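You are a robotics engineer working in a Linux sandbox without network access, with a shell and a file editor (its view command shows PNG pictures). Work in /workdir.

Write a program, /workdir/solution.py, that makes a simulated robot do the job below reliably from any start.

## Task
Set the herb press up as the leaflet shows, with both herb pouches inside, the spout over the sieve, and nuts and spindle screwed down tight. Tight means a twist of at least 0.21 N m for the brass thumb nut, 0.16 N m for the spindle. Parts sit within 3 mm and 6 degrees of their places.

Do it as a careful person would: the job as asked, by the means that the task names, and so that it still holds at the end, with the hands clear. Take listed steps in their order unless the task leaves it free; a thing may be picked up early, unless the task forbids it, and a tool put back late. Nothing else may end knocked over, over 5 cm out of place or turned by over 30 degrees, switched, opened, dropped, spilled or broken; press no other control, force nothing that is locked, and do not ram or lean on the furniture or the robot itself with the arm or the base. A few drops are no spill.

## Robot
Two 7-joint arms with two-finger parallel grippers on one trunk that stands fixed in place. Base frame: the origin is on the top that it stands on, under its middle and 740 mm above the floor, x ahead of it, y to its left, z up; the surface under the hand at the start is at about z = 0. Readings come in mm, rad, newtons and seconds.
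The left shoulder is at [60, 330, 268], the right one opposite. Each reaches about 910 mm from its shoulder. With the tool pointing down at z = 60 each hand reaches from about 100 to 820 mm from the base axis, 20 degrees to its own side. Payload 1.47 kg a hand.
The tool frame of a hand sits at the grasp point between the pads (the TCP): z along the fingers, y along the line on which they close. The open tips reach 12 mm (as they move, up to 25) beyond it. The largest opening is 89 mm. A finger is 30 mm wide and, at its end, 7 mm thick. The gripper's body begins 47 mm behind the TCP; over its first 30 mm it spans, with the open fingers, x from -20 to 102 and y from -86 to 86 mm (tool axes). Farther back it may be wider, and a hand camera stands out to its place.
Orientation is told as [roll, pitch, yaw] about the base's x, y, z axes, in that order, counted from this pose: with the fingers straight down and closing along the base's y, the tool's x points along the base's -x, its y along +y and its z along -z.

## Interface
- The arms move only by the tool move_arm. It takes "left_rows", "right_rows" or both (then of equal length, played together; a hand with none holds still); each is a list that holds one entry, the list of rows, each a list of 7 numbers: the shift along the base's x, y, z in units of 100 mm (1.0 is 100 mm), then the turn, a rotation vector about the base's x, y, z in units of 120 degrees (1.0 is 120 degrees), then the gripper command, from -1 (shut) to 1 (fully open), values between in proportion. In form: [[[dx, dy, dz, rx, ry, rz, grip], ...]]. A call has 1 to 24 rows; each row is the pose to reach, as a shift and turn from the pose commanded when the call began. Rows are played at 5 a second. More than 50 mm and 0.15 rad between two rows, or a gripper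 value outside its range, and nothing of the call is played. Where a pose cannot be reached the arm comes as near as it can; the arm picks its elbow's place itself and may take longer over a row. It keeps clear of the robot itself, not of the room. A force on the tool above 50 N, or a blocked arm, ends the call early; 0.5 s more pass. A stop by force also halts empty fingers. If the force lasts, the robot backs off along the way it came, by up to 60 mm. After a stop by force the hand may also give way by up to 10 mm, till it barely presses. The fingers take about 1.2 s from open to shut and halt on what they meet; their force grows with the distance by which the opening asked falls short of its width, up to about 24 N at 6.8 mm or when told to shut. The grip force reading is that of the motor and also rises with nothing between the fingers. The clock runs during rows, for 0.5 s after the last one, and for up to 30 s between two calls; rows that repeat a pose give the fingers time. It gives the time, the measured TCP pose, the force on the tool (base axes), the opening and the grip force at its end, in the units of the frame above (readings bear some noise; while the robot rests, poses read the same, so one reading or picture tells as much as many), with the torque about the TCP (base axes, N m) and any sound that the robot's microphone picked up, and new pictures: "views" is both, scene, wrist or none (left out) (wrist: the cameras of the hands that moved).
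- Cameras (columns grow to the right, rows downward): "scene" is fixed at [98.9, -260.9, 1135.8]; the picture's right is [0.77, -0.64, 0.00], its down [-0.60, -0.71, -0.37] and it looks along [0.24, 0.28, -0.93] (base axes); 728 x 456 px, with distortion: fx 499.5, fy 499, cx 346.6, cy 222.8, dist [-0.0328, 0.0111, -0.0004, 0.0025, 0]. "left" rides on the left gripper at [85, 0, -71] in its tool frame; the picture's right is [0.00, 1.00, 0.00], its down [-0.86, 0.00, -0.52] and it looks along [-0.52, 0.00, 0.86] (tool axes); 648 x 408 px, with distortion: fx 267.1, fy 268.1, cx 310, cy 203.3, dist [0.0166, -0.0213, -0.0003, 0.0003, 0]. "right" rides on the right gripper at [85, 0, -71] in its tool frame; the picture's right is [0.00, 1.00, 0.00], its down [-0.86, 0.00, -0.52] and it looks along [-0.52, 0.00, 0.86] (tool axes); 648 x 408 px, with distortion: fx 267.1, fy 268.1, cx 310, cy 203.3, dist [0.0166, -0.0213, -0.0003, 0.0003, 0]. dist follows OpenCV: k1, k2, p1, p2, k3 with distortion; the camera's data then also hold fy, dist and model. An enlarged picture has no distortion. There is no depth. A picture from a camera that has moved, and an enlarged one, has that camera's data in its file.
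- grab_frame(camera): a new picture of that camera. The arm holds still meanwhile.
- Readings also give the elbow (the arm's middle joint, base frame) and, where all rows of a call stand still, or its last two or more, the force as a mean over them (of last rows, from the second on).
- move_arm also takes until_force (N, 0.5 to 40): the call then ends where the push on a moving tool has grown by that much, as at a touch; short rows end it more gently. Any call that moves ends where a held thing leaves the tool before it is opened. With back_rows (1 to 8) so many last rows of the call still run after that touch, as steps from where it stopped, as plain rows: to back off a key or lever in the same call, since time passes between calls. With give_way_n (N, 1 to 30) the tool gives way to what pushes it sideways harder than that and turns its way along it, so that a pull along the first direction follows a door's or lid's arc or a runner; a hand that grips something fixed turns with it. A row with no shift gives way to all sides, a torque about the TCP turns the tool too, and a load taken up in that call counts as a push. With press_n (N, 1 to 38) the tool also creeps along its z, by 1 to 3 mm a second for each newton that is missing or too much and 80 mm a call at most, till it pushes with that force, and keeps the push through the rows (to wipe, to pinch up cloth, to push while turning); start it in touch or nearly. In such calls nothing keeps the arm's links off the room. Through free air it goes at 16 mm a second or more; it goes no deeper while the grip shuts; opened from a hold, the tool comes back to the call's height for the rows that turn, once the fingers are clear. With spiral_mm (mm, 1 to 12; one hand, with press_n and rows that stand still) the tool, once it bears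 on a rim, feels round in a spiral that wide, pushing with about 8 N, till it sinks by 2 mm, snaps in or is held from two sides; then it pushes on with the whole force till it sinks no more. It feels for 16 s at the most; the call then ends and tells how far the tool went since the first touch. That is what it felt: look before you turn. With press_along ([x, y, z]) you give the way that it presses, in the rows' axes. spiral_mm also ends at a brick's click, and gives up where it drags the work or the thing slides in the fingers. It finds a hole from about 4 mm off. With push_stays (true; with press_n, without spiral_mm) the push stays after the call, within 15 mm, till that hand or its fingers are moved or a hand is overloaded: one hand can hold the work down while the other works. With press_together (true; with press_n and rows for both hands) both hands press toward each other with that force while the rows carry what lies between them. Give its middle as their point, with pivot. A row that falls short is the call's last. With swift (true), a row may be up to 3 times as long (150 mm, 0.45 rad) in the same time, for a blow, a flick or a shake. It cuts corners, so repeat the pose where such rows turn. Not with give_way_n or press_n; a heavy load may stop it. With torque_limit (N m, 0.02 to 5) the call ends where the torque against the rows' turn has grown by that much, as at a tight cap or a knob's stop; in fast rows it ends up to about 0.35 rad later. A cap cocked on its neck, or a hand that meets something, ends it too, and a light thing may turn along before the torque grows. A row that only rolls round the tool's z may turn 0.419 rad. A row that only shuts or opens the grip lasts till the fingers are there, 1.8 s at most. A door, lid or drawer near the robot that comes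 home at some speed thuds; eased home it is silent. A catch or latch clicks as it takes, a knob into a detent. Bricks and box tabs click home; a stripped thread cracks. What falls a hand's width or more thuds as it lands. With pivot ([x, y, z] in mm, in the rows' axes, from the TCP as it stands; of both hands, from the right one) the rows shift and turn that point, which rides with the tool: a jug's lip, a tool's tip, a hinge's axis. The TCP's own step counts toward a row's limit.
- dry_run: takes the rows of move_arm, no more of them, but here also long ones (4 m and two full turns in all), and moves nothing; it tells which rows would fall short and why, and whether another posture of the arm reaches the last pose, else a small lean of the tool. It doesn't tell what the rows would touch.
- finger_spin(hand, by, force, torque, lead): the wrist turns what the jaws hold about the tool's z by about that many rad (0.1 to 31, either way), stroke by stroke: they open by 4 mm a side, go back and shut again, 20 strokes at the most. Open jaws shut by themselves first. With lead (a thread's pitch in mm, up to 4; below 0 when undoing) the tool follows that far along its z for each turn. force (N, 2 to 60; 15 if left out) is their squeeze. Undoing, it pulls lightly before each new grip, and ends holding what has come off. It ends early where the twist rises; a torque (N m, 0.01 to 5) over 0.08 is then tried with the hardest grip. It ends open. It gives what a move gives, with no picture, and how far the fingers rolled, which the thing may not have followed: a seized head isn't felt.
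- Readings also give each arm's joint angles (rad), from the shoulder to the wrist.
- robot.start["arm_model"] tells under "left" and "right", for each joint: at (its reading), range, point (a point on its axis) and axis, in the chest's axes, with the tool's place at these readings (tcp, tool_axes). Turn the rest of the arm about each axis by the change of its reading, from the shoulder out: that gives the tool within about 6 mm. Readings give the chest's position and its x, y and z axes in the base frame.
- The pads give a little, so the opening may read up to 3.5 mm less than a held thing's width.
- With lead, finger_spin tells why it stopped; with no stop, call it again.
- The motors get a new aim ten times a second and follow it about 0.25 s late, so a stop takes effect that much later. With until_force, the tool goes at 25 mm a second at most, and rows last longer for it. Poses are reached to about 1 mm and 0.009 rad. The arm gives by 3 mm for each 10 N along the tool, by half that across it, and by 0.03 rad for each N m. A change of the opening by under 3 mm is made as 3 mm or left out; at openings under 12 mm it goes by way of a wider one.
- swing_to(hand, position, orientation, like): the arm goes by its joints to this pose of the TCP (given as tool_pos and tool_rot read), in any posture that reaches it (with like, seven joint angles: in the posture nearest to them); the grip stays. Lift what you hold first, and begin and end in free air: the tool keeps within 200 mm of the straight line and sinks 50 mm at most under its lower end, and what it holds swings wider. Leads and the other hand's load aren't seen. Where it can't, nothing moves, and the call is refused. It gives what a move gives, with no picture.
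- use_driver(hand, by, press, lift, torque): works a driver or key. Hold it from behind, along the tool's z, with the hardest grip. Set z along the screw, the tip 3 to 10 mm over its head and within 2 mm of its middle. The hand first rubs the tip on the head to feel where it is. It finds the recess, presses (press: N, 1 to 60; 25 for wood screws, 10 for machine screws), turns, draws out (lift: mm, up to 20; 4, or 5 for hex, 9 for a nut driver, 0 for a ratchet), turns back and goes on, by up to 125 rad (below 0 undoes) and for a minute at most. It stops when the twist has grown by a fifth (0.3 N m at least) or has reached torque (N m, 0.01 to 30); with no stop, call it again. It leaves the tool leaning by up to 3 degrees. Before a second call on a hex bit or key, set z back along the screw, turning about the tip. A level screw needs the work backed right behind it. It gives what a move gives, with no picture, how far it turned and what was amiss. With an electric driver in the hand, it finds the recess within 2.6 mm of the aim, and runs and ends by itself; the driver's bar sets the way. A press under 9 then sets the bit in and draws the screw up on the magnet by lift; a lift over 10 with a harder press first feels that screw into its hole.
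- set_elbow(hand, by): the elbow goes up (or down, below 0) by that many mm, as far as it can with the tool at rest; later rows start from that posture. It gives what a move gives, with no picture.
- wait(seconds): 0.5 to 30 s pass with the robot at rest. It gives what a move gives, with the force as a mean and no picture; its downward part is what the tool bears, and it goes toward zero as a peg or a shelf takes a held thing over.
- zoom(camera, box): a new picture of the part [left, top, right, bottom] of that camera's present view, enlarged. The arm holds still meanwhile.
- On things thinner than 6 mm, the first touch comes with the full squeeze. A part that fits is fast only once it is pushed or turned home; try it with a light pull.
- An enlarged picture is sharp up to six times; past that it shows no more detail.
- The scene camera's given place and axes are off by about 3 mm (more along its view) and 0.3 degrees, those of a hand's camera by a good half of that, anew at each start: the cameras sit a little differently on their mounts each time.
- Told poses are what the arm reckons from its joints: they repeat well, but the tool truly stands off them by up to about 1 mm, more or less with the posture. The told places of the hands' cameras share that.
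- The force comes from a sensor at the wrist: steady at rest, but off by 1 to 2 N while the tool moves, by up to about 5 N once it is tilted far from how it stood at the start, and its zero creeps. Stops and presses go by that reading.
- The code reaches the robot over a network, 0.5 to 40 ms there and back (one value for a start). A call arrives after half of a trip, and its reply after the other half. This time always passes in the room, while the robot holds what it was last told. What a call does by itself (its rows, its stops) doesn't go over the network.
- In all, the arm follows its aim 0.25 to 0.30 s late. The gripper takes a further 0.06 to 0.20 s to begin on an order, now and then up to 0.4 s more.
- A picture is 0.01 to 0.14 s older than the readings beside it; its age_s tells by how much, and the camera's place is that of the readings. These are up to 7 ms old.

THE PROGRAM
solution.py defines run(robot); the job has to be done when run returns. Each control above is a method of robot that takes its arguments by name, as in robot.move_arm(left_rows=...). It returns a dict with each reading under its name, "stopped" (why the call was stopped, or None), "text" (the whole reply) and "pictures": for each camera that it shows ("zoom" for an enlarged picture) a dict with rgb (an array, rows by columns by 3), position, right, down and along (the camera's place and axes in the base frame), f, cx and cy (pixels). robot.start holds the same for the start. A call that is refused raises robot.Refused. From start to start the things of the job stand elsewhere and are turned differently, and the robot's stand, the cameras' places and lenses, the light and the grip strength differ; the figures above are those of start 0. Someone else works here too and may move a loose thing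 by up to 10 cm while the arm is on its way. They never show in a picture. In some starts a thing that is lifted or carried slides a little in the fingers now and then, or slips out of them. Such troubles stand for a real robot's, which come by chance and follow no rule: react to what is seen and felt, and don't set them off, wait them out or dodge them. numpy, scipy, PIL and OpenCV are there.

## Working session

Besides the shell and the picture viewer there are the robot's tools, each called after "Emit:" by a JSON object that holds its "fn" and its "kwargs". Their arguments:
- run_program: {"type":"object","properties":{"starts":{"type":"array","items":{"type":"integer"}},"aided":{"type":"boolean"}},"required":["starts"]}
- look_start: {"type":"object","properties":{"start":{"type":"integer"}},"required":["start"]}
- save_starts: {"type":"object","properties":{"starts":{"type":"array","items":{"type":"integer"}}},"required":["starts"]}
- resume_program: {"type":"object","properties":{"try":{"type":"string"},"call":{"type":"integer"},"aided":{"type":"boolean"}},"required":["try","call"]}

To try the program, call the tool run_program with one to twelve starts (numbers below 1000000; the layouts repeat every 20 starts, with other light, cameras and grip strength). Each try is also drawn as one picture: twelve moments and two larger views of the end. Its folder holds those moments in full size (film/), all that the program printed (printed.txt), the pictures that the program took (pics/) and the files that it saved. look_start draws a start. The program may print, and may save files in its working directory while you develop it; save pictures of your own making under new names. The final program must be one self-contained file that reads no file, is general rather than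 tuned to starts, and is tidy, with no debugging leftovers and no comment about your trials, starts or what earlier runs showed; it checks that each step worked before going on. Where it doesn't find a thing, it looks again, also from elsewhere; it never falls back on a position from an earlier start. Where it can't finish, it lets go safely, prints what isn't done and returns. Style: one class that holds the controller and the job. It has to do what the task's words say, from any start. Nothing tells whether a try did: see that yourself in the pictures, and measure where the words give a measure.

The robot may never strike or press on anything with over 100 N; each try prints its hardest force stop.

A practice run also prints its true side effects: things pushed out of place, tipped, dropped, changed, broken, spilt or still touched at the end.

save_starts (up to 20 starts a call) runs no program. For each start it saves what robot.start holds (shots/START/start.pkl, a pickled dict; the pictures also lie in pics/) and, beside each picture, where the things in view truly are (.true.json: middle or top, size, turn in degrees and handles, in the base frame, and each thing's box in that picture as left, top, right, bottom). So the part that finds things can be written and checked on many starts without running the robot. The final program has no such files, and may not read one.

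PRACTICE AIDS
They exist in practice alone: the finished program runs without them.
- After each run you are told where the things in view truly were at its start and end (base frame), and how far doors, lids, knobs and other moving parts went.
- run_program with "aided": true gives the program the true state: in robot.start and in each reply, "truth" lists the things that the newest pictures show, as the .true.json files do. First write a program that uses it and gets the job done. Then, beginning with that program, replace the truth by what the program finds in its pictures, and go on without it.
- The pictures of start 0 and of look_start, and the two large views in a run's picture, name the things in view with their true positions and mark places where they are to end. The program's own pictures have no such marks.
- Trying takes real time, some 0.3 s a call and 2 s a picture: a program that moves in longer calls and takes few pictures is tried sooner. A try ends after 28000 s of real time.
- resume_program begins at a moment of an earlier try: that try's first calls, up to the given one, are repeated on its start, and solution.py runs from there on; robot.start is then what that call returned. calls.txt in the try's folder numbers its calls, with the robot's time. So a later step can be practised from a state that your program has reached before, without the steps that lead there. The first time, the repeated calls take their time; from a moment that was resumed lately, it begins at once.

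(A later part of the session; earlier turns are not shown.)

```bash
cd /workdir && cat src/30_survey.py src/40_sight.py
```

```text
    # ------------------------------------------------------------------ looking

    def note(self, name, place):
        self.places[name], self.last_seen[name] = place, apply(place, SHAPES[kind_of(name)].middle)
        self.solids[name] = placed(place, SHAPES[kind_of(name)].solids)

    def forget(self, name):
        self.places.pop(name, None)
        self.solids.pop(name, None)

    def screens(self, *but):
        """All known solids but those of the named things."""
        return [solid for name, solids in self.solids.items() if name not in but for solid in solids]

    def learn_seat(self, hand, camera):
        """A camera's told place is its seat on the tool plus a steady offset from the tool's reading: tell them apart."""
        lens, tool = self.lens[hand], self.tool(hand)
        lens.rows = np.vstack([lens.rows, np.hstack([tool[:3, :3], np.eye(3), (camera - tool)[:3, 3:]])])
        lens.seat[:3, 3], lens.offset = np.linalg.lstsq(lens.rows[:, :6], lens.rows[:, 6], rcond=None)[0].reshape(2, 3)

    def snap(self, hand, window):
        """A shot of that window of the hand camera's view."""
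        picture = self.call("zoom", camera=hand, box=[round(float(v)) for v in window])["pictures"]["zoom"]
        shot = make_shot(picture, self.mount[hand])
        self.learn_seat(hand, shot.told)
        shot.hand, shot.tool = hand, shot.told @ np.linalg.inv(self.lens[hand].seat)
        shot.screens = placed(shot.tool, hand_solids(self.opening(hand))[:-2])
        self.keep("snap", shot, picture)
        return shot

    def look(self, hand, points, margin=14):
        """A shot that is filled by the points, with a margin in mm."""
        lens = self.lens[hand]
        view = Rec(camera=self.tool(hand) @ lens.seat, focal=lens.focal, centre=lens.centre)
        pixels = project(view, (points[:, None] + margin * np.vstack([np.eye(3), -np.eye(3)])).reshape(-1, 3))
        low, high = pixels.min(0).clip(0, lens.size), pixels.max(0).clip(0, lens.size)
        finest = lens.focal / np.linalg.norm(points.mean(0) - view.camera[:3, 3]) / 3.5     # 3.5 pixels a mm
        size = lens.size * np.clip(((high - low) / lens.size).max(), min(max(finest, 0.25), 1), 1)
        corner = ((low + high - size) / 2).clip(0, lens.size - size)
        return self.snap(hand, [*corner, *(corner + size)])

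    def overview(self, hand, y, near, jitter=0.0):
        """Two wide shots from high above, of the bench near the robot or of its far part."""
        x, z, pitch = (320, 350, 0.55) if near else (360, 380, 0.0)
        origin = np.array([x, y, z]) + jitter * self.rng.uniform(-1, 1, 3) * [1, 1, 0]
        routes = [[pose(yawed(a) @ turn([0, pitch, 0]) @ DOWNWARD, origin)] for a in np.linspace(-0.45, 0.45, 7)]
        self.solids["anything"] = [box((100, 700), (-700, 700), (0, 165))]
        options = self.rate(hand, routes, self.opening(hand), alone=True)
        try:
            require(options, "no posture")
            self.go(hand, options[0].joints)
        except RuntimeError:
            return []
        finally:
            del self.solids["anything"]
        width, height = self.lens[hand].size
        return [self.snap(hand, [left * width, 0, (left + 0.57) * width, 0.64 * height]) for left in (0, 0.43)]

    def overviews(self, jitter=0.0):
        sides = {"right": -230, "left": self.places["frame"][1, 3] + 270}
        return [shot for near in (False, True) for hand in sides for shot in self.overview(hand, sides[hand], near, jitter)]

    def find(self, shots, names, least=0.5, lost=None):
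        """Find the named things in the shots, the surest first. Gives the names that are still missing.

        Things of the lost kind may have tumbled.
        """
        for name in names:
            self.forget(name)
        screens = self.screens() + [cylinder(68, (0, 90), *chain.points[0, :2]) for chain in self.chains.values()]
        bench = grid((380, 720, 0), 3) + [380, 40, 0]
        block = bench[distance_to(self.solids["block"][0], bench) < 1] if "block" in self.solids else bench[:0]
        for solid in screens:
            bench = bench[distance_to(solid, bench + 5 * UP) > 10]
        found = [sighting for kind in dict.fromkeys(map(kind_of, names))
                 for rests, spots in ((SHAPES[kind].rests[:None if kind == lost else 1], bench), (SHAPES[kind].perches, block))
                 for rest in rests for shot in shots for sighting in sightings(shot, kind, rest, spots, screens)]
        missing = list(names)
        while found := [s for s in found if s.score > least and s.kind in map(kind_of, missing)]:
            best = max(found, key=lambda sighting: sighting.score)
            name = next(name for name in missing if kind_of(name) == best.kind)
            self.note(name, best.place)
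            self.trace("found", name, self.last_seen[name], round(np.degrees(lean(best.place))), round(best.score, 2))
            missing.remove(name)
            found = [s for s in found if s is not best and not overlaps(s, best.kind, best.place)]
        return missing

    def find_fixture(self, shots, kind):
        """Find the leaflet or the block, which stand to the right of the press. False if no shot shows it."""
        shape, screens, results = SHAPES[kind], self.screens(kind), []
        guess = apply(self.places["frame"], FIXTURES[kind].near)
        for shot in shots:
            if in_view(shot, guess[None]).all():
                place = search(shot, shape, [pose(yawed(a), guess) for a in np.arange(-0.14, 0.15, 0.02)],
                               FIXTURES[kind].reach, 3, screens)
                place = fit([shot], shape, place, (4, 4, 0.5, 0.002, 0.002, 0.03), screens)
                score, share = judge(shot, shape, place, screens)
                results.append((score * min(1, 2 * share), place))
        score, place = max(results, key=lambda result: result[0], default=(0, None))
        if score > 0.5:
            self.trace("found", kind, place[:3, 3], round(score, 2))
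            self.note(kind, place)
        return score > 0.5

    def calibrate(self, hand):
        """Learn the camera's seat on the hand from shots of the frame with the wrist rolled three ways."""
        frame, shape, screens = self.places["frame"], SHAPES["frame"], self.screens("frame")
        routes = [[frame @ pose(yawed(a) @ DOWNWARD, (-15, 0, 250))] for a in np.arange(0, 6.2, 0.8)]
        options = self.rate(hand, routes, self.opening(hand), alone=True)
        require(options, f"the {hand} arm cannot reach the press")
        joints, shots = options[0].joints[0].copy(), []
        for roll in np.array([2.1, 0, -2.1]) * np.copysign(1, self.joints(hand)[6]):
            joints[6] = roll
            self.go(hand, joints[None])
            shots.append(self.look(hand, apply(frame, shape.bounds[shape.bounds[:, 2] < 70]), 4))
        guesses = [shifted(frame, z * UP) for z in np.arange(-9, 10, 1.5)]
        seen = [fit([shot], shape, search(shot, shape, guesses, (12, 12, 0), 1.5, screens),
                    (3, 3, 3, 0.01, 0.01, 0.02), screens) for shot in shots]
        rates = np.vstack([np.hstack([np.eye(3)[:, :2], -shot.camera[:3, :3]]) for shot in shots])
        x, y, *offset = np.linalg.lstsq(rates, np.concatenate([place[:3, 3] for place in seen]), rcond=None)[0]
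        frame = pose(yawed(np.mean([heading(place) for place in seen])), (x, y, 0))
        for shot in shots:
            shot.camera = shot.camera @ pose(np.eye(3), offset)
        for _ in range(2):
            frame = fit(shots, shape, frame, (3, 3, 0.2, 0.002, 0.002, 0.01), screens, (2, 2, 2, 0.005, 0.005, 0.005))
        scores = [judge(shot, shape, frame, screens)[0] for shot in shots]
        self.trace("calibrated", hand, frame[:3, 3], turn_between(np.eye(3), frame[:3, :3]) * 57.3, np.round(scores, 2))
        [self.keep("calib", shot, [("frame", frame)]) for shot in shots]
        require(np.mean(scores) > 0.6, f"the {hand} camera does not make out the frame")
        self.mount[hand] = np.linalg.inv(shots[0].told) @ shots[0].camera
        self.trace("mount", self.mount[hand][:3, 3], turn_between(np.eye(3), self.mount[hand][:3, :3]) * 57.3)
        self.note("frame", pose(yawed(heading(frame)), frame[:3, 3] * [1, 1, 0]))

    def survey(self):
        """Find the press and what stands round it, calibrate both cameras on it, and find the parts."""
        shots = []
        self.solids["room"] = [box((-2000, 2000), (480, 1200), (0, 2000))]
        for hand, y in (("right", -230), ("right", -60), ("left", 200)):
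            shots += self.overview(hand, y, near=False)
            if not self.find(shots[-2:], ["frame"], 0.55):
                break
        require("frame" in self.places, "the press frame was not found")
        self.solids["room"] = placed(self.places["frame"], ROOM)
        shots += self.overview("right", -230, near=True)
        for near in (False, True):
            shots += self.overview("left", self.places["frame"][1, 3] + 270, near)
        for kind in FIXTURES:
            found = self.find_fixture(shots, kind) or self.find_fixture(self.overviews(60), kind)
            require(found, f"the {kind} was not found")
        for hand in HANDS:
            self.persist(self.calibrate, hand)
        for shot in shots:
            shot.camera = shot.told @ self.mount[shot.hand]
        self.find_fixture(shots, "block")
        if self.find(shots, list(STEPS)):
            self.find(shots + self.overviews(70), list(STEPS))

    # ------------------------------------------------------------------ close looks

    def sight(self, shot, name, guesses, reach, spread, screens, pivot=None):
        """The place of a thing that the shot shows near one of the guesses, and how well it shows there."""
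        shape = SHAPES[kind_of(name)]
        if name == "pan":       # only its small lugs and spout tell how it is turned
            guesses = [guess @ at(0, 0, 0, a) for guess in guesses for a in np.arange(-0.14, 0.15, 0.02)]
        place = search(shot, shape, guesses, (reach, reach, 0), reach / 7, screens)
        spread = (*spread[:5], spread[5] if shape.turns or abs(place[2, 2]) < 0.98 else 1e-4)
        place = fit([shot], shape, place, spread, screens, pivot=pivot)
        self.keep("sight", shot, [(name, place)])
        return place, judge(shot, shape, place, screens)[0]

    def sight_base(self, shot, base, screens):
        """Where the shot shows the frame or the block. What is in the press is noted as moving with the frame."""
        known = self.places[base]
        seen, score = self.sight(shot, base, [known], 3.5 if base == "frame" else 7, (1.5, 1.5, 0.7, 0.002, 0.002, 0.01),
                                 screens + self.screens(base))
        self.trace("  ", base, seen[:3, 3] - known[:3, 3], round(score, 2))
        if score < 0.5:
            return known
        moved = at(*seen[:2, 3], 0, heading(seen)) @ np.linalg.inv(known)
        for name in [base] + (self.in_press if base == "frame" else []):
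            self.note(name, moved @ self.places[name])
        return seen

    def sight_part(self, shot, name):
        """Where the shot shows a loose part that was known before, or None."""
        known, screens = self.places[name], self.screens(name)
        if lean(known) > 0.2:
            tilt, reach = (0.1, 14) if name == "spindle" else (0.01, 7)
            guesses = swivelled(SHAPES[kind_of(name)], known, np.arange(-0.12, 0.13, 0.03))
            place, score = self.sight(shot, name, guesses, reach, (3, 3, 1.5, tilt, tilt, 0.1), screens)
            if name == "spindle" and lean(known) < 2:
                knob, bearing = apply(place, SHAPES[name].middle), np.arctan2(-place[1, 2], -place[0, 2])
                guesses = [at(*knob[:2], 0, bearing + yaw) @ rest
                           for yaw in np.arange(-0.14, 0.15, 0.02) for rest in SHAPES["threaded"].rests]
                place, score = self.sight(shot, "threaded", guesses, 4.9, (1, 1, 0.7, 0.02, 0.02, 0.02), screens)
        elif name == "spindle":
            hole = apply(self.sight_base(shot, "block", []), 17 * UP)
            guesses = [at(*hole[:2], 4, heading(known) + a) for a in np.arange(-0.5, 0.55, 0.1)]
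            place = search(shot, SHAPES[name], guesses, (8, 8, 0), 1, screens)
            slant = turn(np.cross(UP, place[:3, 3] - hole) / 66)
            guess = pose(slant, hole - slant @ hole) @ at(*hole[:2], 4, heading(place))
            place, score = self.sight(shot, name, [guess], 0.7, (0.4, 0.4, 0.7, 0.05, 0.05, 0.1), screens, hole)
        else:
            tilt = 0.05 if lean(known) > 0.03 else 0.003
            place, score = self.sight(shot, name, [known], 8.4, (3, 3, 1, tilt, tilt, 0.06), screens)
        self.trace("   seen", place[:3, 3], place[:3, 3] - known[:3, 3], round(lean(place), 3), round(score, 2))
        return place if score > 0.4 else None

    def sight_load(self, shot):
        """Where the shot shows the held part: as it was gripped, unless it has slid or swung in the fingers."""
        held, spread = self.held, (1.5, 1.5, 1.2, 0.03, 0.03, 0.03)
        kind = "threaded" if held.name == "spindle" and abs(held.place[2, 2]) < 0.95 else kind_of(held.name)
        rolls = np.arange(-0.5, 0.55, 0.1) if kind == "spindle" else [0]
        place, score = self.sight(shot, kind, [shot.tool @ held.place @ at(0, 0, 0, a) for a in rolls], 2.1, spread, [])
        pads = shot.tool @ raised(12)
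        swung = [shifted(pads @ pose(turn([0, swing, 0]), (0, 0, 0)) @ np.linalg.inv(pads) @ place, -4 * UP)
                 for swing in np.arange(-0.3, 0.31, 0.015 if kind == "threaded" else 0.05)]
        slid = search(shot, SHAPES[kind], swung, (8, 0, 8), 0.8, axes=pads[:3, :3])
        other, other_score = self.sight(shot, kind, [slid], 0.7, spread, [])
        self.trace("   alternative", round(score, 2), round(other_score, 2), (other - place)[:3, 3]) if other_score > score + 0.03 else None
        if other_score > score + 0.1:
            place, score = other, other_score
        change = np.linalg.inv(shot.tool) @ place
        self.trace("   load", change[:3, 3] - held.place[:3, 3], turn_between(held.place[:3, :3], change[:3, :3]) * 57.3, round(score, 2))
        require(score > 0.42, "it does not show in the fingers")
        held.place = change
        self.load[held.hand] = placed(change, SHAPES[kind_of(held.name)].solids)
        return place

    def seat_of(self, name):
        """A part's place in the press, centred on the part that takes it."""
        step = STEPS[name]
        seat = self.places["frame"] @ step.seat
        if step.support in self.in_press:
            seat[:2, 3] = self.places[step.support][:2, 3]
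        return seat

    def sight_seated(self, hand, name, heights, reach, spread):
        """Look for a part at these heights over its seat and note it there. False if it does not show."""
        shape = SHAPES[kind_of(name)]
        self.note(name, self.seat_of(name))
        shot = self.look(hand, np.vstack([apply(self.places[name] @ raised(z), shape.bounds) for z in heights]
                                         + [apply(self.places["frame"], ring(50, 65)[0])]), 8)
        error = raised(self.sight_base(shot, "frame", [])[2, 3])
        seat, screens = error @ self.seat_of(name), self.screens(name)
        if kind_of(name) == "pouch":
            top = apply(seat, shape.patch[0])
            yellow = sample(shot.colour, project(shot, top)[None])[0, in_view(shot, top, screens), 2] > 0.14
            self.trace("   seated", name, yellow.sum(), len(yellow))
            return len(yellow) > 10 and yellow.mean() > 0.85
        rolls = np.arange(0, 1, 0.13) if name == "spindle" else [0]
        seen, score = self.sight(shot, name, [seat @ at(0, 0, z, a) for z in heights for a in rolls], reach, spread, screens)
        self.note(name, np.linalg.inv(error) @ seen)
        self.trace("   seated", name, self.off_seat(name)[:3, 3], turn_between(np.eye(3), self.off_seat(name)[:3, :3]) * 57.3, round(score, 2))
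        return score > 0.42

    def sight_screwed(self, hand, name):
        """How high a part stands over its seat on its thread."""
        heights = np.arange(-4 * STEPS[name].thread.bears, STEPS[name].drop + 6, 1.5)
        for attempt in range(3):
            hand = self.hover_seat(name) if attempt else hand
            if self.sight_seated(hand, name, heights, 0.7, (0.4, 0.4, 2, 0.02, 0.02, 0.1)):
                return self.off_seat(name)[2, 3]
        return None

    def off_seat(self, name):
        return np.linalg.inv(self.places["frame"] @ STEPS[name].seat) @ self.places[name]

    def hover(self, spot, heights):
        """Bring whichever hand suits to where its camera sees a spot from above. Gives that hand."""
        routes = [[at(*spot[:2], z, a) @ pose(turn([0, tilt, 0]) @ DOWNWARD, (back * (spot[2] - z), 0, 0))]
                  for a in np.arange(0, 6.2, 0.5) for z in heights for tilt, back in ((0, 0), (0.3, 0), (0, 0.3))]
        options = [option for hand in HANDS for option in self.rate(hand, routes, self.opening(hand), alone=True)[:1]]
        require(options, "no arm reaches over it")
        option = min(options, key=lambda option: option.cost)
        self.go(option.hand, option.joints)
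        return option.hand

    def hover_seat(self, name):
        seat = self.seat_of(name)[:3, 3]
        return self.hover(seat + self.rng.uniform(-25, 25, 3), (max(seat[2] + 130, 240),))

    def find_below(self, name, least):
        """Look for a part, however it lies, from over the spot where it was last seen. False if it does not show."""
        kind, spot, before = kind_of(name), self.last_seen[name] * [1, 1, 0], self.places.get(name)
        try:
            shape, hand = SHAPES[kind], self.hover(spot, (240, 290))
        except RuntimeError:
            return before is not None
        wide = self.look(hand, spot[None], 150)
        if self.find([wide], [name], least, kind):
            return False
        close = self.look(hand, self.last_seen[name][None], 65)
        if self.find([wide, close], [name], least, kind):
            return False
        place = self.places[name]
        if shape.marks is not None and abs(place[2, 2]) > 0.9 and self.last_seen[name][2] < 20:
            faces = [at(*place[:2, 3], 0) @ shape.rests[i] for i in (0, -1)]
            plain, marked = sorted(faces, key=lambda face: apply(face, shape.marks)[0, 0, 2])
            score = edge_score(close, apply(marked, shape.marks), grid((2.5, 2.5, 0), 0.5)).max()
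            self.trace("   marks", round(score, 2))
            self.note(name, marked if score > 0.4 else plain)
        elif kind == "disc" and before is not None and place[:3, 2] @ before[:3, 2] < 0:
            self.note(name, turned_over(shape, place))      # on its edge, its outline does not tell the faces apart
        return True

    def look_for(self, name):
        """Find a part again: from over the spot where it was, else all over the bench."""
        loose = [other for other in STEPS if other not in self.in_press]
        for jitter, least in ((0, 0.55), (20, 0.46), (90, 0.4)):
            if jitter:
                self.find(self.overviews(jitter), loose, lost=kind_of(name))
            if name in self.last_seen and self.find_below(name, least):
                return
        raise RuntimeError(f"the {name} was not found")
```

```bash
cd /workdir && cat src/12_shapes.py src/14_steps.py
```

```text
def tipped(bounds, middle, tilt):
    """The place of a thing that rests on the bench tipped by the tilt, with its middle over the origin."""
    axes = turn([0, -tilt, 0]) @ yawed(np.pi / 2 if tilt else 0)
    return pose(axes, -(axes @ middle) * [1, 1, 0] - (bounds @ axes[2]).min() * UP) if tilt else np.eye(4)


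def make_shape(solids, edges, sides=None, colour=None, patch=None, turns=0, tilts=(0,), perches=(), areas=(),
               middle=None, marks=None):
    """A thing's model, standing upright on the origin.

    solids hide and obstruct; edges, and the outlines of the round sides, are what pictures show of it;
    areas, if given, are points that look dark and points that look ribbed, each with what may cover them.
    Its colour shows along the patch. It looks the same after each whole turn / turns (0: after any turn).
    It can rest on the bench at the tilts (degrees, the usual one first), and on the wooden block at the perches.
    marks, if given, are edges that only one of its two faces has.
    """
    bounds = np.vstack([surface_points(solid, 10) for solid in solids])
    middle = (bounds.min(0) + bounds.max(0)) / 2 if middle is None else middle
    return Rec(solids=solids, edges=edges, sides=[s for s in solids if s.round] if sides is None else sides,
               colour=np.array(colour, float), patch=patch, turns=turns, perches=perches, areas=areas, middle=middle,
               marks=marks, bounds=bounds, rests=[tipped(bounds, middle, tilt) for tilt in np.radians(tilts)])


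# Lowest and highest brightness, redness and yellowness, against the bench.
GREY = (-0.5, -0.08, -0.13), (0.8, 0.04, 0.04)
WHITE = (-0.05, -0.06, -0.10), (1.2, 0.05, 0.04)
BLACK = (-2.5, -0.10, -0.16), (-0.68, 0.05, 0.04)
RED = (-1.1, 0.45, -0.15), (0.2, 1.6, 0.25)
OLIVE = (-0.65, 0.06, 0.20), (0.05, 0.13, 0.36)
BRASS = (-0.8, 0.10, 0.55), (0.7, 0.32, 1.3)
GREEN = (-1.0, -0.55, 0.02), (-0.1, -0.22, 0.20)

POST_Y, BEAKER_X = 68.0, -79.4
SPOUT = pose(turn([0, np.pi / 2 + 0.19, 0]), [46, 0, 10])
LUGS = [pose(yawed(np.pi / 6 + k * np.pi / 3), [0, 0, 0]) for k in range(6)]
LOBES = [cylinder(5, (71.5, 86.5), 20.8 * np.cos(k * np.pi / 3), 20.8 * np.sin(k * np.pi / 3)) for k in range(6)]
SHANK = cylinder(5.5, (2, 71.5))
BOARD = pose(turn([0, 0.484, 0]), [0, 0, 0])

# What to keep clear of, from the press: the back wall, the left wall, the display stand and its steps.
ROOM = [box((353, 900), (-2000, 2000), (0, 2000)), box((-2000, 900), (600, 1200), (0, 2000)),
        box((-130, 110), (-1500, -488), (0, 22)), box((80, 110), (-1500, -488), (0, 90)),
        box((-130, 110), (-1500, -545), (0, 160))]

FIXTURES = {"leaflet": Rec(near=(150, -270, 0), reach=(60, 90, 0)), "block": Rec(near=(90, -290, 0), reach=(45, 45, 0))}


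def raised(height):
    return pose(np.eye(3), height * UP)


SHAPES = {
    "frame": make_shape(
        [box((-110, 55), (-88, 88), (0, 12)), cylinder(47.3, (12, 64.5)), cylinder(52, (57, 69), bore=48),
         cylinder(27, (12, 18), x=BEAKER_X, bore=24),
         *(cylinder(radius, zs, y=y) for y in (POST_Y, -POST_Y) for radius, zs in ((8, (12, 165)), (3.8, (165, 190))))],
        [ring(52.1, 68.9), ring(48.4, 68.9), ring(47.2, 64.9), rectangle((-110, 55), (-88, 88), 12),
         ring(27, 17.8, x=BEAKER_X), ring(24.1, 17.6, x=BEAKER_X), ring(23.1, 14.1, x=BEAKER_X),
         *(ring(radius, z, y=y) for y in (POST_Y, -POST_Y) for radius, z in ((8, 165), (3, 190)))],
        sides=[cylinder(radius, zs, y=y) for y in (POST_Y, -POST_Y) for radius, zs in ((8, (30, 165)), (3.8, (167, 188)))],
        colour=GREEN, patch=ring(40, 64), turns=1),
    "block": make_shape(
        [box((-20, 20), (-25, 125), (0, 30))],
        [ring(7, 30), *(rectangle((-20, 20), (-25, 125), z) for z in (0, 29.5)),
         *(line((x, y, 0), (x, y, 30)) for x in (-20, 20) for y in (-25, 125))]),
    "leaflet": make_shape(
        [box((0, 3), (-210, 210), (0, 300), BOARD), box((60, 200), (-210, 210), (0, 110))],
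        [apply(BOARD, line((0, y0, z0), (0, y1, z1))) for y0, z0, y1, z1 in
         ((-210, 3.5, 0, 3.5), (0, 3.5, 210, 3.5), (-210, 3, -210, 150), (210, 3, 210, 150),
          (-84, 14, -84, 85), (-157, 14, -157, 85), (-84, 85, -157, 85))]),
    "beaker": make_shape(
        [cylinder(22, (0, 36), bore=19.3), cylinder(20, (0, 2.5))], [ring(22, 36), ring(19.3, 36), ring(22, 2), ring(20.6, 0)],
        sides=[cylinder(22, (0, 36))], colour=WHITE, patch=ring(20.6, 36), tilts=(0, 90, 180)),
    "sieve": make_shape(
        [cylinder(23.4, (9, 21), bore=20.8), cylinder(20.8, (9, 12), bore=15.4), cylinder(17.5, (0, 9))],
        [ring(23.4, 21), ring(20.8, 21), ring(23.4, 9.9), ring(15.4, 12), ring(17.2, 0), ring(15.8, 0)],
        sides=[cylinder(23.4, (9, 21))],
        colour=RED, patch=ring(22, 21), tilts=(0, 90, 180)),
    "pan": make_shape(
        [cylinder(46, (0, 24), bore=43.25), cylinder(43.25, (0, 3)), cylinder(4, (0, 31), frame=SPOUT)],
        [ring(45.95, 24), ring(43.3, 24), ring(46, 0.5), ring(2.9, 9.3), apply(SPOUT, ring(4, 31)),
         *(apply(lug, rectangle((31, 34), (-3.5, 3.5), 8.2)) for lug in LUGS)],
        sides=[cylinder(46, (0, 24))] + 3 * [cylinder(4, (2, 31), frame=SPOUT)],
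        colour=GREY, patch=ring(44.6, 24), turns=1),
    "disc": make_shape(
        [cylinder(24.5, (0, 9), bore=3.6)], [ring(24.4, 8.8), ring(24.45, 1), ring(3.6, 8.9)],
        colour=BLACK, patch=ring(21, 9), tilts=(0, 90, 180), marks=np.hstack([ring(r, 9) for r in (10.8, 15.8, 20.8)])),
    "sleeve": make_shape(
        [cylinder(29, (0, 62), bore=25.9)], [ring(29, 62), ring(25.9, 62), ring(29, 0.2)],
        colour=GREY, patch=ring(27.3, 62), tilts=(0, 90)),
    "pouch": make_shape(
        [cylinder(22.9, (3, 18))], [ring(22.3, 18), ring(22.6, 3)], colour=OLIVE, patch=ring(18, 20), tilts=(0, 90)),
    "plunger": make_shape(
        [cylinder(25, (0, 7.5)), cylinder(11, (7.5, 36))], [ring(25, 7.5), ring(25, 0.8), ring(10.3, 36)],
        colour=WHITE, patch=ring(20, 7.5), tilts=(0, 116.5, 180)),
    "crossbar": make_shape(
        [box((-14, 14), (-85, 85), (0, 16))],
        [ring(12.1, 16), ring(6.35, 16), rectangle((-14, 14), (-85, 85), 16), rectangle((-14, 14), (-85, 85), 0),
         ring(4.5, 16, y=POST_Y), ring(4.5, 16, y=-POST_Y)],
        colour=GREEN, patch=ring(15, 16), turns=2),
    "nut": make_shape(
        [cylinder(14.7, (5, 16), bore=4.35), cylinder(9, (0, 5), bore=4.35)],
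        [ring(14.35, 15.8), ring(14.7, 5.2), ring(4.35, 16), ring(9, 0)], marks=ring(9, 0),
        sides=[cylinder(14.7, (5, 15))], colour=BRASS, patch=ring(11, 16), tilts=(0, 90, 180), perches=(raised(30),)),
    "spindle": make_shape(
        [SHANK, cylinder(21.3, (71.5, 86.5)), *LOBES], [ring(23.4, 86.5, lobes=2.2), ring(23.6, 71.2, lobes=2.2)] + 2 * [ring(5.3, 1)],
        sides=[SHANK, *LOBES], colour=BLACK, patch=ring(11, 79), turns=1,
        areas=((np.vstack([ring(21.5, z, lobes=2)[0, ::2] for z in (71, 87)]), []),
               (line((0, 0, 0), (0, 0, 56))[0], [cylinder(23, (70, 88))])),
        tilts=(90, 76, 180), perches=(raised(4),), middle=79 * UP),
}

# From close by and from the side, the crests of the spindle's thread show.
SHAPES["threaded"] = make_shape(
    SHAPES["spindle"].solids,
    [ring(23, 86.55, lobes=2.4), ring(23, 71.15, lobes=2.4), ring(4.1, 0.15), *(ring(5.9, 4 + 3.97 * k) for k in range(16))],
    sides=SHAPES["spindle"].sides, areas=SHAPES["spindle"].areas, turns=1, tilts=range(76, 93, 2), middle=79 * UP)



def patch_of(kind, place):
    """Points at which a thing at that place shows its colour, whichever way it heads."""
    shape = SHAPES[kind]
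    return apply(place, shape.patch[0] if abs(place[2, 2]) > 0.9 or shape.turns else ring(4, 0)[0] + shape.middle)


def swivelled(shape, place, angles):
    """The place turned by each of the angles about the vertical through the shape's middle."""
    middle = apply(place, shape.middle)
    return [pose(yawed(angle), middle - yawed(angle) @ middle) @ place for angle in angles]


def turned_over(shape, place):
    return place @ pose(np.diag([1.0, -1.0, -1.0]), 2 * shape.middle * UP)


def likely_spots(shot, kind, rest, spots):
    """The spots where the picture has the colour and some edges of this kind of thing resting so, the likeliest first."""
    shape, patch, standing = SHAPES[kind], patch_of(kind, rest), abs(rest[2, 2]) > 0.9
    patch, spots = patch[::len(patch) // 12], spots[in_view(shot, spots + patch.mean(0))]
    for points, least in ((patch[::3], 0.2), (patch, 0.5)):
        scores = colour_score(shot, shape, points + spots[:, None]) if len(spots) else np.zeros(0)
        spots, scores = spots[scores > least], scores[scores > least]
    if len(spots) and kind != "spindle":
        if standing:
            rim = shape.edges[0] if rest[2, 2] > 0 else min(shape.edges, key=lambda edge: edge[0, 0, 2])
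            lines = edge_score(shot, apply(rest, rim[:, ::2]), spots, 1.2)
        else:
            around = apply(rest, shape.middle) + grid((27, 27, 0), 6)
            lines = 4 * sample(cv2.GaussianBlur(shot.areas[1], (0, 0), 3), project(shot, around + spots[:, None])).mean(1)
        spots, scores = spots[lines > 0.15], (scores + lines)[lines > 0.15]
    while len(spots):
        gaps = np.linalg.norm(spots - spots[scores.argmax()], axis=1)
        spot = spots[(gaps < 22) & (scores > scores.max() - 0.12)].mean(0)
        yield spot
        left = gaps > 30 if standing or kind == "spindle" else np.linalg.norm(spots - spot, axis=1) > 23
        spots, scores = spots[left], scores[left]


def sightings(shot, kind, rest, spots, screens):
    """Where the picture shows something like this kind of thing, resting so on one of the spots."""
    shape, found, standing = SHAPES[kind], [], abs(rest[2, 2]) > 0.9
    heads, tumbled = shape.turns or not standing, not standing and kind != "spindle"
    for spot in itertools.islice(likely_spots(shot, kind, rest, spots), 9 if tumbled else 4):
        if not in_view(shot, patch_of(kind, rest) + spot, screens).any():
            continue
        near = [solid for solid in screens if hidden([solid], spot[None], shot.camera[:3, 3], 130)[0]]
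        starts = [[shifted(rest, spot)]]
        if heads:
            angles = np.arange(0, 2 * np.pi / (6 if standing and kind == "spindle" else heads), 0.09)
            reach = 12 if kind == "spindle" else 3 if standing else 24
            starts = [search(shot, shape, [pose(yawed(a), spot) @ rest for a in fan], (reach, reach, 0), 3,
                             near if shape.areas else ()) for fan in np.array_split(angles, 5 if tumbled else 1)]
            starts = [swivelled(shape, start, np.arange(-0.075, 0.08, 0.025)) for start in starts]
        for guesses in starts:
            place, tilt = search(shot, shape, guesses, (6, 6, 0), 1.5, near), 0.1 if kind == "spindle" else 0.002
            place = fit([shot], shape, place, (5, 5, 0.7, tilt, tilt, 0.1 if heads else 1e-4), near)
            score, share = judge(shot, shape, place, near)
            tint = colour_score(shot, shape, patch_of(kind, place)[None])[0]
            if share > 0.5:
                found.append(Rec(kind=kind, place=place, eye=shot.camera[:3, 3],
                                 score=score * min(1, 0.5 + 0.7 * tint) * (0.6 + 0.4 * share)))
    return found


def overlaps(sighting, kind, place):
    """Whether the sighting lay inside a thing of that kind at that place, or mostly on it as its camera saw it."""
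    rays = apply(sighting.place, SHAPES[sighting.kind].patch[0]) - sighting.eye
    ground = sighting.eye - rays * sighting.eye[2] / rays[:, 2:]
    solids = [Rec(**{**vars(solid), "bore": 0}) for solid in placed(place, SHAPES[kind].solids)]
    middle = apply(sighting.place, SHAPES[sighting.kind].middle) * [1, 1, 0] + (place[2, 3] + 3) * UP
    return hidden(solids, ground, sighting.eye, 3).mean() > 0.5 or min(distance_to(s, middle) for s in solids) < 5


def kind_of(name):
    return name.split()[0]




def at(x, y, z, yaw=0.0):
    return pose(yawed(yaw), (x, y, z))


def twists(count):
    return [at(0, 0, 0, 2 * np.pi * k / count) for k in range(count)]


# How parts are held: the width between the fingers, how far over the part's foot their tips stay, by how much
# they open to let go, and in how many ways round its axis the part is the same to them.
HOLDS = {kind: Rec(width=width, tip=tip, release=release, twists=twists(count))
         for kind, (width, tip, release, count) in {
             "beaker": (44, 17, 11, 18), "sieve": (46.8, 10.5, 11, 18), "pan": (5, 10, 11, 1),
             "disc": (49, 4, 4.5, 18), "sleeve": (58, 38, 11, 18), "pouch": (46.2, 9, 11, 18),
             "plunger": (22, 19, 11, 18), "crossbar": (28, 2.5, 11, 2), "nut": (29.4, 4.5, 11, 18),
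             "spindle": (46, 71, 14, 6)}.items()}


# Where a part can be gripped when it does not stand: heights on its axis, each with the part's width there.
WAISTS = {"beaker": ((18, 44), (9, 44), (27, 44)), "sieve": ((15, 46.8), (11.5, 46.8)), "disc": ((4.5, 49), (1, 49), (7, 49)),
          "sleeve": ((31, 58), (45, 58), (17, 58)), "pouch": ((10, 46.2),), "plunger": ((25, 22), (31, 22), (4, 50)),
          "nut": ((10.5, 29.4), (7.5, 29.4), (13.5, 29.4)), "spindle": ((79, 50), (49, 11))}


def upright_grasps(kind, tilts=(0.0,)):
    """Grasps on a part that stands upright, with the tool leaning by the tilts about the closing line."""
    hold, grasps = HOLDS[kind], []
    if kind == "pan":
        spots = [at(0, 0, 0, a) @ at(0, side, 0) for a in np.arange(0, 6.2, np.pi / 8) for side in (44, -44)]
        spots = [spot for spot in spots if spot[0, 3] < 30]
    else:
        spots = [at(0, 0, 0, np.pi / 2 if kind == "crossbar" else 0)]
    for spot, tilt in itertools.product(spots, tilts):
        corner = 0 if kind == "pan" else np.clip(45 * tilt, -9, 9)     # leaning fingers grip near their lower corner
        edge = pose(turn([0, tilt, 0]), (hold.tip + (15 - abs(corner)) * abs(np.sin(tilt))) * UP)
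        tool = spot @ edge @ pose(DOWNWARD, (-corner, 0, tip_reach(hold.width)))
        grasps.append(Rec(tool=tool, width=hold.width, cost=6 * abs(tilt)))
    return grasps


def slant_grasp(height, width, slant, cost, depth=10.0, corner=0.0):
    """A grasp across a round part, the fingers pointing by the slant away from its foot.

    That height of the part's axis lies so deep between the pads, and so far from their middle toward a corner.
    """
    tool = pose(turn([0, slant, 0]), height * UP) @ pose(DOWNWARD, (0, 0, 0)) @ at(-corner, 0, depth - tip_reach(width))
    return Rec(tool=tool, width=width, cost=cost)


# The lying spindle is stood up by its knob's rim. Where the rim has no room beside it, it is pinched by its faces.
KNOB_GRASPS = [slant_grasp(*WAISTS["spindle"][0], side * slant, rank + 2 * (side > 0))
               for rank, slant in enumerate((0.8, 1.0, 0.6, 1.2)) for side in (1, -1)]
KNOB_PINCHES = [Rec(tool=at(0, 0, 79, roll) @ pose(turn([0, -np.pi / 2, 0]), (9 + tip_reach(15), 0, 0)) @ at(0, 0, 0, side),
                    width=15, cost=1.5 + abs(roll)) for roll in (0, 0.3, -0.3) for side in (np.pi / 2, -np.pi / 2)]


@functools.cache
def turning_grasps(kind):
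    """All slanting grasps that leave a part free of the hand's body; the less firm, the higher their cost."""
    grasps = []
    for (rank, (height, width)), (depth, corner) in itertools.product(
            enumerate(WAISTS[kind]), ((10, 0), (8, 7), (8, -7), (5, 10), (5, -10))):
        for slant in np.radians(np.arange(-170, 180, 10)):
            grasp = slant_grasp(height, width, slant, 0.5 * rank + 0.02 * corner ** 2, depth, corner)
            points = apply(grasp.tool, np.vstack(hand_points(round(width + 6))))
            if min(distance_to(solid, points).min() for solid in SHAPES[kind].solids) > 2:
                grasps.append(grasp)
    return grasps + (KNOB_PINCHES if kind == "spindle" else [])


def grasps_between(kind, place, rest):
    """For each width of the part, the best grasps with which it can be taken as it lies and laid down in that rest."""
    ends = [[end @ twist for twist in twists_of(kind, end)[:2]] for end in (place, rest)]

    def cost(grasp):
        tools = [[way @ grasp.tool for way in end] for end in ends]
        return grasp.cost + sum(min([(np.pi - lean(tool)) ** 2 for tool in end if from_above(tool, grasp.width)],
                                    default=np.inf) for end in tools)

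    grasps = sorted((grasp for grasp in turning_grasps(kind) if cost(grasp) < np.inf), key=cost)
    return [[grasp for grasp in grasps if grasp.width == width][:10] for width in dict.fromkeys(g.width for g in grasps)]


def landings(kind):
    """The ways to lay a part down, the nearest to its usual one first. From a lean it settles upright."""
    shape = SHAPES[kind]
    if kind == "spindle":
        return shape.rests[:1]
    leans = ((0.3, 4), (1.2, 20)) if kind == "disc" else ((0.3, 4),)
    return (shape.rests[:1] + [shifted(tipped(shape.bounds, shape.middle, tilt), gap * UP) for tilt, gap in leans]
            + [shifted(rest, 4 * UP) for rest in shape.rests[1:]])


def from_above(tool, width):
    """Whether the hand at this pose points down rather than sideways and stays off the bench."""
    heights = [points @ tool[2, :3] + tool[2, 3] for points in hand_points(round(width))]
    return lean(tool) > 1.9 and min(map(np.min, heights[:4])) > 1 and min(map(np.min, heights[4:])) > 4


def twists_of(kind, place):
    """The turns about its axis in which a part can be gripped: a lying one only with the fingers side by side."""
    if abs(place[2, 2]) > 0.98:
        return HOLDS[kind].twists
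    return [at(0, 0, 0, np.arctan2(place[2, 1], place[2, 0]) + half) for half in (0, np.pi)]


def make_step(seat, mouth, slack, support, ways=18, drop=0.0, aside=0.0, base="frame", thread=None):
    """Where a part goes, from the base, in so many ways round its axis.

    Its foot meets the support at the height of the mouth. It is let go drop over its seat, or up to slack higher.
    While its seat is sighted it waits aside by so much.
    """
    return Rec(seat=seat, seats=[seat @ twist for twist in twists(ways)], depth=mouth - seat[2, 3] - drop,
               slack=slack, support=support, drop=drop, aside=aside, base=base, thread=thread)


# A thread's pitch, the twist to tighten it with, and from what height over its seat the part may begin to bear.
NUT_THREAD = Rec(pitch=1.25, torque=0.28, bears=0.8)
SPINDLE_THREAD = Rec(pitch=4.0, torque=0.23, bears=3.0)

# Sideways shifts with which a part is tried on its seat.
PECKS = np.array([np.zeros(3)] + [yawed(k * np.pi / 3)[0] for k in (0, 3, 1, 4, 2, 5)])
HOVER = 24.0
STEPS = {
    "beaker": make_step(at(BEAKER_X, 0, 14.5), 18, 1.8, "frame", aside=-15),
    "sieve": make_step(at(BEAKER_X, 0, 41), 50.5, 3, "beaker", aside=-15),
    "pan": make_step(at(0, 0, 65.2, np.pi), 69, 2.2, "frame", ways=1),
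    "disc": make_step(at(0, 0, 69.2), 75.5, 1.8, "pan", drop=2.6),
    "sleeve": make_step(at(0, 0, 69.5), 78.5, 3, "disc"),
    "pouch 1": make_step(at(0, 0, 78.6), 131.5, 2, "sleeve", drop=47),
    "pouch 2": make_step(at(0, 0, 98.6), 131.5, 2, "sleeve", drop=27),
    "plunger": make_step(at(0, 0, 118.6), 131.5, 5, "sleeve"),
    "crossbar": make_step(at(0, 0, 165), 190, 2.5, "frame", ways=2, aside=45),
    "nut 1": make_step(at(0, -POST_Y, 181), 190, 3, "frame", drop=7, thread=NUT_THREAD),
    "nut 2": make_step(at(0, POST_Y, 181), 190, 3, "frame", drop=7, thread=NUT_THREAD),
    "spindle": make_step(at(0, 0, 156), 183, 6, "crossbar", drop=21, thread=SPINDLE_THREAD),
}
INTO_HOLE = make_step(at(0, 0, 4), 30, 8, "block", base="block")
```

```bash
cd /workdir && cat src/10_vision.py
```

```text
# ---------------------------------------------------------------------- models and pictures

def strokes(points, directions):
    """Edge points, each with a second point a little farther along the edge."""
    return np.stack([points, points + 0.1 * directions / np.linalg.norm(directions, axis=-1, keepdims=True)])


def ring(radius, z, x=0, y=0, lobes=0.0):
    angles = np.linspace(0, 2 * np.pi, int(np.clip(2.6 * radius, 14, 90)), endpoint=False) + [[0], [1e-3]]
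    radii = radius + lobes * np.cos(6 * angles)
    points = np.stack([x + radii * np.cos(angles), y + radii * np.sin(angles), np.full_like(angles, z)], -1)
    return strokes(points[0], points[1] - points[0])


def line(start, end):
    span = np.subtract(end, start)
    count = int(np.clip(np.linalg.norm(span) / 3, 2, 30))
    return strokes(start + span * ((np.arange(count) + 0.5) / count)[:, None], span)


def rectangle(xs, ys, z):
    corners = [(xs[0], ys[0], z), (xs[1], ys[0], z), (xs[1], ys[1], z), (xs[0], ys[1], z)]
    return np.hstack([line(corners[i - 1], corners[i]) for i in range(4)])


def chord(start, ray, radius):
    """Where rays enter and leave an endless cylinder about the z axis."""
    a, b = (ray[:, :2] ** 2).sum(1) + 1e-12, (start[:, :2] * ray[:, :2]).sum(1)
    square = b * b - a * ((start[:, :2] ** 2).sum(1) - radius ** 2)
    half = np.where(square > 0, np.sqrt(np.abs(square)) / a, -np.inf)
    return -b / a - half, -b / a + half


def hidden(solids, points, eye, grow):
    """Which points the solids, grown by so much, hide from the eye."""
    result = np.zeros(len(points), bool)
    for solid in solids:
        start, ray = (points - solid.frame[:3, 3]) @ solid.frame[:3, :3], (eye - points) @ solid.frame[:3, :3]
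        half = solid.half + grow
        cuts = (np.array([-half, half])[:, None] - start) / (ray + 1e-12)
        near, far = np.maximum(cuts.min(0).max(1), 0), np.minimum(cuts.max(0).min(1), 1)
        if solid.round:
            first, last = chord(start, ray, half[0])
            near, far = np.maximum(near, first), np.minimum(far, last)
        if solid.bore:
            first, last = chord(start, ray, solid.bore - grow)
            far[(first <= near) & (last >= far)] = -1
        result |= near < far
    return result


def camera_pose(picture):
    axes = np.array([picture[key] for key in ("right", "down", "along")]).T
    return pose(Rotation.from_matrix(axes).as_matrix(), picture["position"])


def make_shot(picture, mount):
    """A picture with its camera, its colours (brightness, red, yellow) and the directions of its edges."""
    rgb = picture["rgb"].astype(np.float32)
    image = cv2.GaussianBlur(np.log(rgb + 25), (0, 0), 0.9)
    colour = np.log(cv2.GaussianBlur(rgb, (0, 0), 0.8) + 10) @ np.float32([[1 / 3, 1, 0], [1 / 3, -1, 1], [1 / 3, 0, -1]])
    grey = (np.abs(colour[..., 1]) < 0.17) & (np.abs(colour[..., 2] - 0.05) < 0.22) & (colour[..., 0] > 4.2)
    colour -= np.median(colour[grey][::7], axis=0) if grey.sum() > 1000 else np.float32([5, 0, 0.05])
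    gx, gy = (cv2.Sobel(image, cv2.CV_32F, *order, scale=1 / 8) for order in ((1, 0), (0, 1)))
    power = (gx * gx + gy * gy).sum(2)
    field = np.dstack([(gx * gx - gy * gy).sum(2), 2 * (gx * gy).sum(2)])
    soft = sum((cv2.GaussianBlur(slope, (0, 0), 3) ** 2).sum(2) for slope in (gx, gy))
    sharp = (power - soft).clip(0) / (power + 5 * np.median(power) + 6e-5)
    field *= (sharp / (power + 1e-9))[..., None]
    areas = [(-2 * colour[..., 0] - 0.9).clip(0, 1), cv2.GaussianBlur((np.sqrt(power) / 0.12).clip(0, 1) * sharp, (0, 0), 1.2)]
    told = camera_pose(picture)
    return Rec(told=told, camera=told @ mount, focal=picture["f"], centre=np.array([picture["cx"], picture["cy"]]),
               size=np.array(image.shape[1::-1]), image=image, colour=colour, areas=areas,
               field=functools.cache(lambda spread: cv2.GaussianBlur(field, (0, 0), spread) if spread > 1 else field))


def project(shot, points):
    local = (points - shot.camera[:3, 3]) @ shot.camera[:3, :3]
    return local[..., :2] / np.maximum(local[..., 2:], 1e-3) * shot.focal + shot.centre


def in_view(shot, points, screens=()):
    pixels = project(shot, points)
    seen = ((pixels > 2) & (pixels < shot.size - 3)).all(1)
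    seen[seen] = ~hidden([*shot.screens, *screens], points[seen], shot.camera[:3, 3], 0.8)
    return seen


def sample(image, pixels):
    """Values of the image at a table of pixels."""
    return np.concatenate([cv2.remap(image, part, None, cv2.INTER_LINEAR)
                           for part in np.array_split(pixels.astype(np.float32), len(pixels) // 30000 + 1)])


def visible_edges(shot, shape, place, screens=()):
    """The shape's edges that show in the picture, and what share they are of those that face the camera."""
    eye = apply(np.linalg.inv(place), shot.camera[:3, 3])
    edges = list(shape.edges)
    for solid in shape.sides:
        x, y, _ = apply(np.linalg.inv(solid.frame), eye)
        radius, _, half = solid.half
        for sign in (1, -1) if np.hypot(x, y) > radius else ():
            angle = np.arctan2(y, x) + sign * np.arccos(radius / np.hypot(x, y))
            x0, y0 = radius * np.cos(angle), radius * np.sin(angle)
            edges.append(apply(solid.frame, line((x0, y0, -half), (x0, y0, half))))
    edges = np.hstack(edges)
    edges = edges[:, ~hidden(shape.solids, edges[0], eye, -0.35)]
    if abs(place[2, 2]) < 0.9 and not shape.areas:      # rims that are seen edge on count only once
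        cells = project(shot, apply(place, edges[0])) / shot.focal * np.linalg.norm(eye) // 2
        edges = edges[:, np.unique(cells @ [1, 1e4], return_index=True)[1]]
    seen = in_view(shot, apply(place, edges[0]), screens)
    return edges[:, seen], seen.mean()


def edge_score(shot, edges, shifts, blur=0.0):
    """How well the picture's edges follow these (-1 to 1), for each shift of them; blur is in mm."""
    first, second = project(shot, edges)
    angle = 2 * np.arctan2(*(second - first).T[::-1])
    spread = blur * shot.focal / np.linalg.norm(edges[0].mean(0) - shot.camera[:3, 3])
    values = sample(shot.field(round(2 * spread) / 2), project(shot, edges[0] + shifts[:, None]))
    return -(values[..., 0] * np.cos(angle) + values[..., 1] * np.sin(angle)).mean(1)


def colour_score(shot, shape, points):
    """How well the picture has the shape's colour (0 to 1) at each row of points."""
    values = sample(shot.colour, project(shot, points))
    outside = np.maximum(shape.colour[0] - values, values - shape.colour[1]).clip(0) / [0.2, 0.05, 0.08]
    return np.exp(-(outside ** 2).sum(2)).mean(1)


def area_score(shot, shape, place, shifts, screens):
    """How dark and how ribbed the picture is where the shape is so (0 to 1), for each shift."""
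    total = np.zeros(len(shifts))
    for image, (points, covers) in zip(shot.areas, shape.areas):
        points = apply(place, points)
        seen = in_view(shot, points, [*screens, *placed(place, covers)])
        values = sample(image, project(shot, points + shifts[:, None]))
        total += np.where(seen, values, 0.5).mean(1) / 2
    return total


def grid(reach, step):
    """Shifts along x, y and z within the given reach for each."""
    ticks = [np.arange(-(r // step), r // step + 1) * step for r in reach]
    return np.stack(np.meshgrid(*ticks, indexing="ij"), -1).reshape(-1, 3)


def search(shot, shape, places, reach, step, screens=(), axes=np.eye(3)):
    """The best of the places, each tried all over a grid along the axes."""
    shifts, best, best_score = grid(reach, step) @ axes.T, places[0], -np.inf
    for place in places:
        edges, _ = visible_edges(shot, shape, place, screens)
        if edges.shape[1] > 10:
            scores = edge_score(shot, apply(place, edges), shifts, step / 3)
            scores += area_score(shot, shape, place, shifts, screens)
            if scores.max() > best_score:
                best, best_score = shifted(place, shifts[scores.argmax()]), scores.max()
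    return best


def nearest_edges(shot, edges, reach):
    """For each edge point: its normal in the picture, how far off the picture's edge lies and if there is one."""
    first, second = project(shot, edges)
    along = (second - first) / np.linalg.norm(second - first, axis=1, keepdims=True).clip(1e-9)
    normal = along[:, ::-1] * [1, -1]
    ticks = np.arange(-reach - 1, reach + 1.1, 0.5)
    across = first[:, None] + ticks[:, None] * normal[:, None]
    profile = sum(sample(shot.image, across + side * along[:, None]) for side in (-1.5, 0, 1.5)) / 3
    slope = np.linalg.norm(profile[:, 2:] - profile[:, :-2], axis=2)
    before, middle, after, ticks = slope[:, :-2], slope[:, 1:-1], slope[:, 2:], ticks[2:-2]
    worth = ((middle >= before) & (middle > after)) * np.minimum(middle, 0.08) * np.exp(-1.4 * (ticks / reach) ** 2)
    pick = np.arange(len(first)), worth.argmax(1)
    bend = np.minimum(before[pick] - 2 * middle[pick] + after[pick], -1e-9)
    found = (worth[pick] > 0) & (middle[pick] > 0.016)
    return normal, np.where(found, ticks[pick[1]] + 0.25 * (before[pick] - after[pick]) / bend, 0), found


def fit(shots, shape, place, spread, screens=(), mount_spread=(1e-4,) * 6, pivot=None):
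    """Fit the shape's place to the pictures' edges; spread is how far it may be off: x, y, z, turns about the pivot.

    With mount_spread the camera's seat on the hand is fitted as well, and the shots' cameras follow it.
    """
    middle = apply(place, shape.middle) if pivot is None else pivot
    prior = 1 / np.array([*spread, *mount_spread]) ** 2
    start, cameras, change = place, [shot.camera for shot in shots], np.zeros(12)
    for reach in (5, 3.5, 2.5, 2, 1.5):
        rates, misses = [np.zeros((0, 12))], [np.zeros(0)]
        for shot in shots:
            edges = apply(place, visible_edges(shot, shape, place, screens)[0])
            if edges.shape[1]:
                normal, offset, found = nearest_edges(shot, edges, reach)
                local = apply(np.linalg.inv(shot.camera), edges[0])
                push = np.column_stack([normal, -(normal * local[:, :2]).sum(1) / local[:, 2]])
                push *= shot.focal / local[:, 2:]
                world = push @ shot.camera[:3, :3].T
                rates.append(np.hstack([world, np.cross(edges[0] - middle, world), -push, -np.cross(local, push)])[found])
                misses.append(offset[found])
        rates, misses, step = np.vstack(rates), np.concatenate(misses), np.zeros(12)
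        for _ in range(6):
            weights = 0.3 / (1 + ((misses - rates @ step) / (reach / 2.5)) ** 2) ** 2
            step = np.linalg.solve(rates.T @ (rates * weights[:, None]) + np.diag(prior),
                                   rates.T @ (weights * misses) - prior * change)
        change += step
        axes = turn(change[3:6])
        place = pose(axes, middle + change[:3] - axes @ middle) @ start
        for shot, camera in zip(shots, cameras):
            shot.camera = camera @ pose(turn(change[9:]), change[6:9])
    return place


def judge(shot, shape, place, screens=()):
    """How well the picture bears out the shape at that place (0 to 1), and how much of it is in view."""
    edges, share = visible_edges(shot, shape, place, screens)
    if edges.shape[1] < 12:
        return 0.0, 0.0
    edges = apply(place, edges)
    still = np.zeros((1, 3))
    score = np.sqrt(nearest_edges(shot, edges, 1.5)[2].mean() * edge_score(shot, edges, still)[0].clip(0))
    if shape.areas:
        score = (score + area_score(shot, shape, place, still, screens)[0]) / 1.8
    return float(score), share
```

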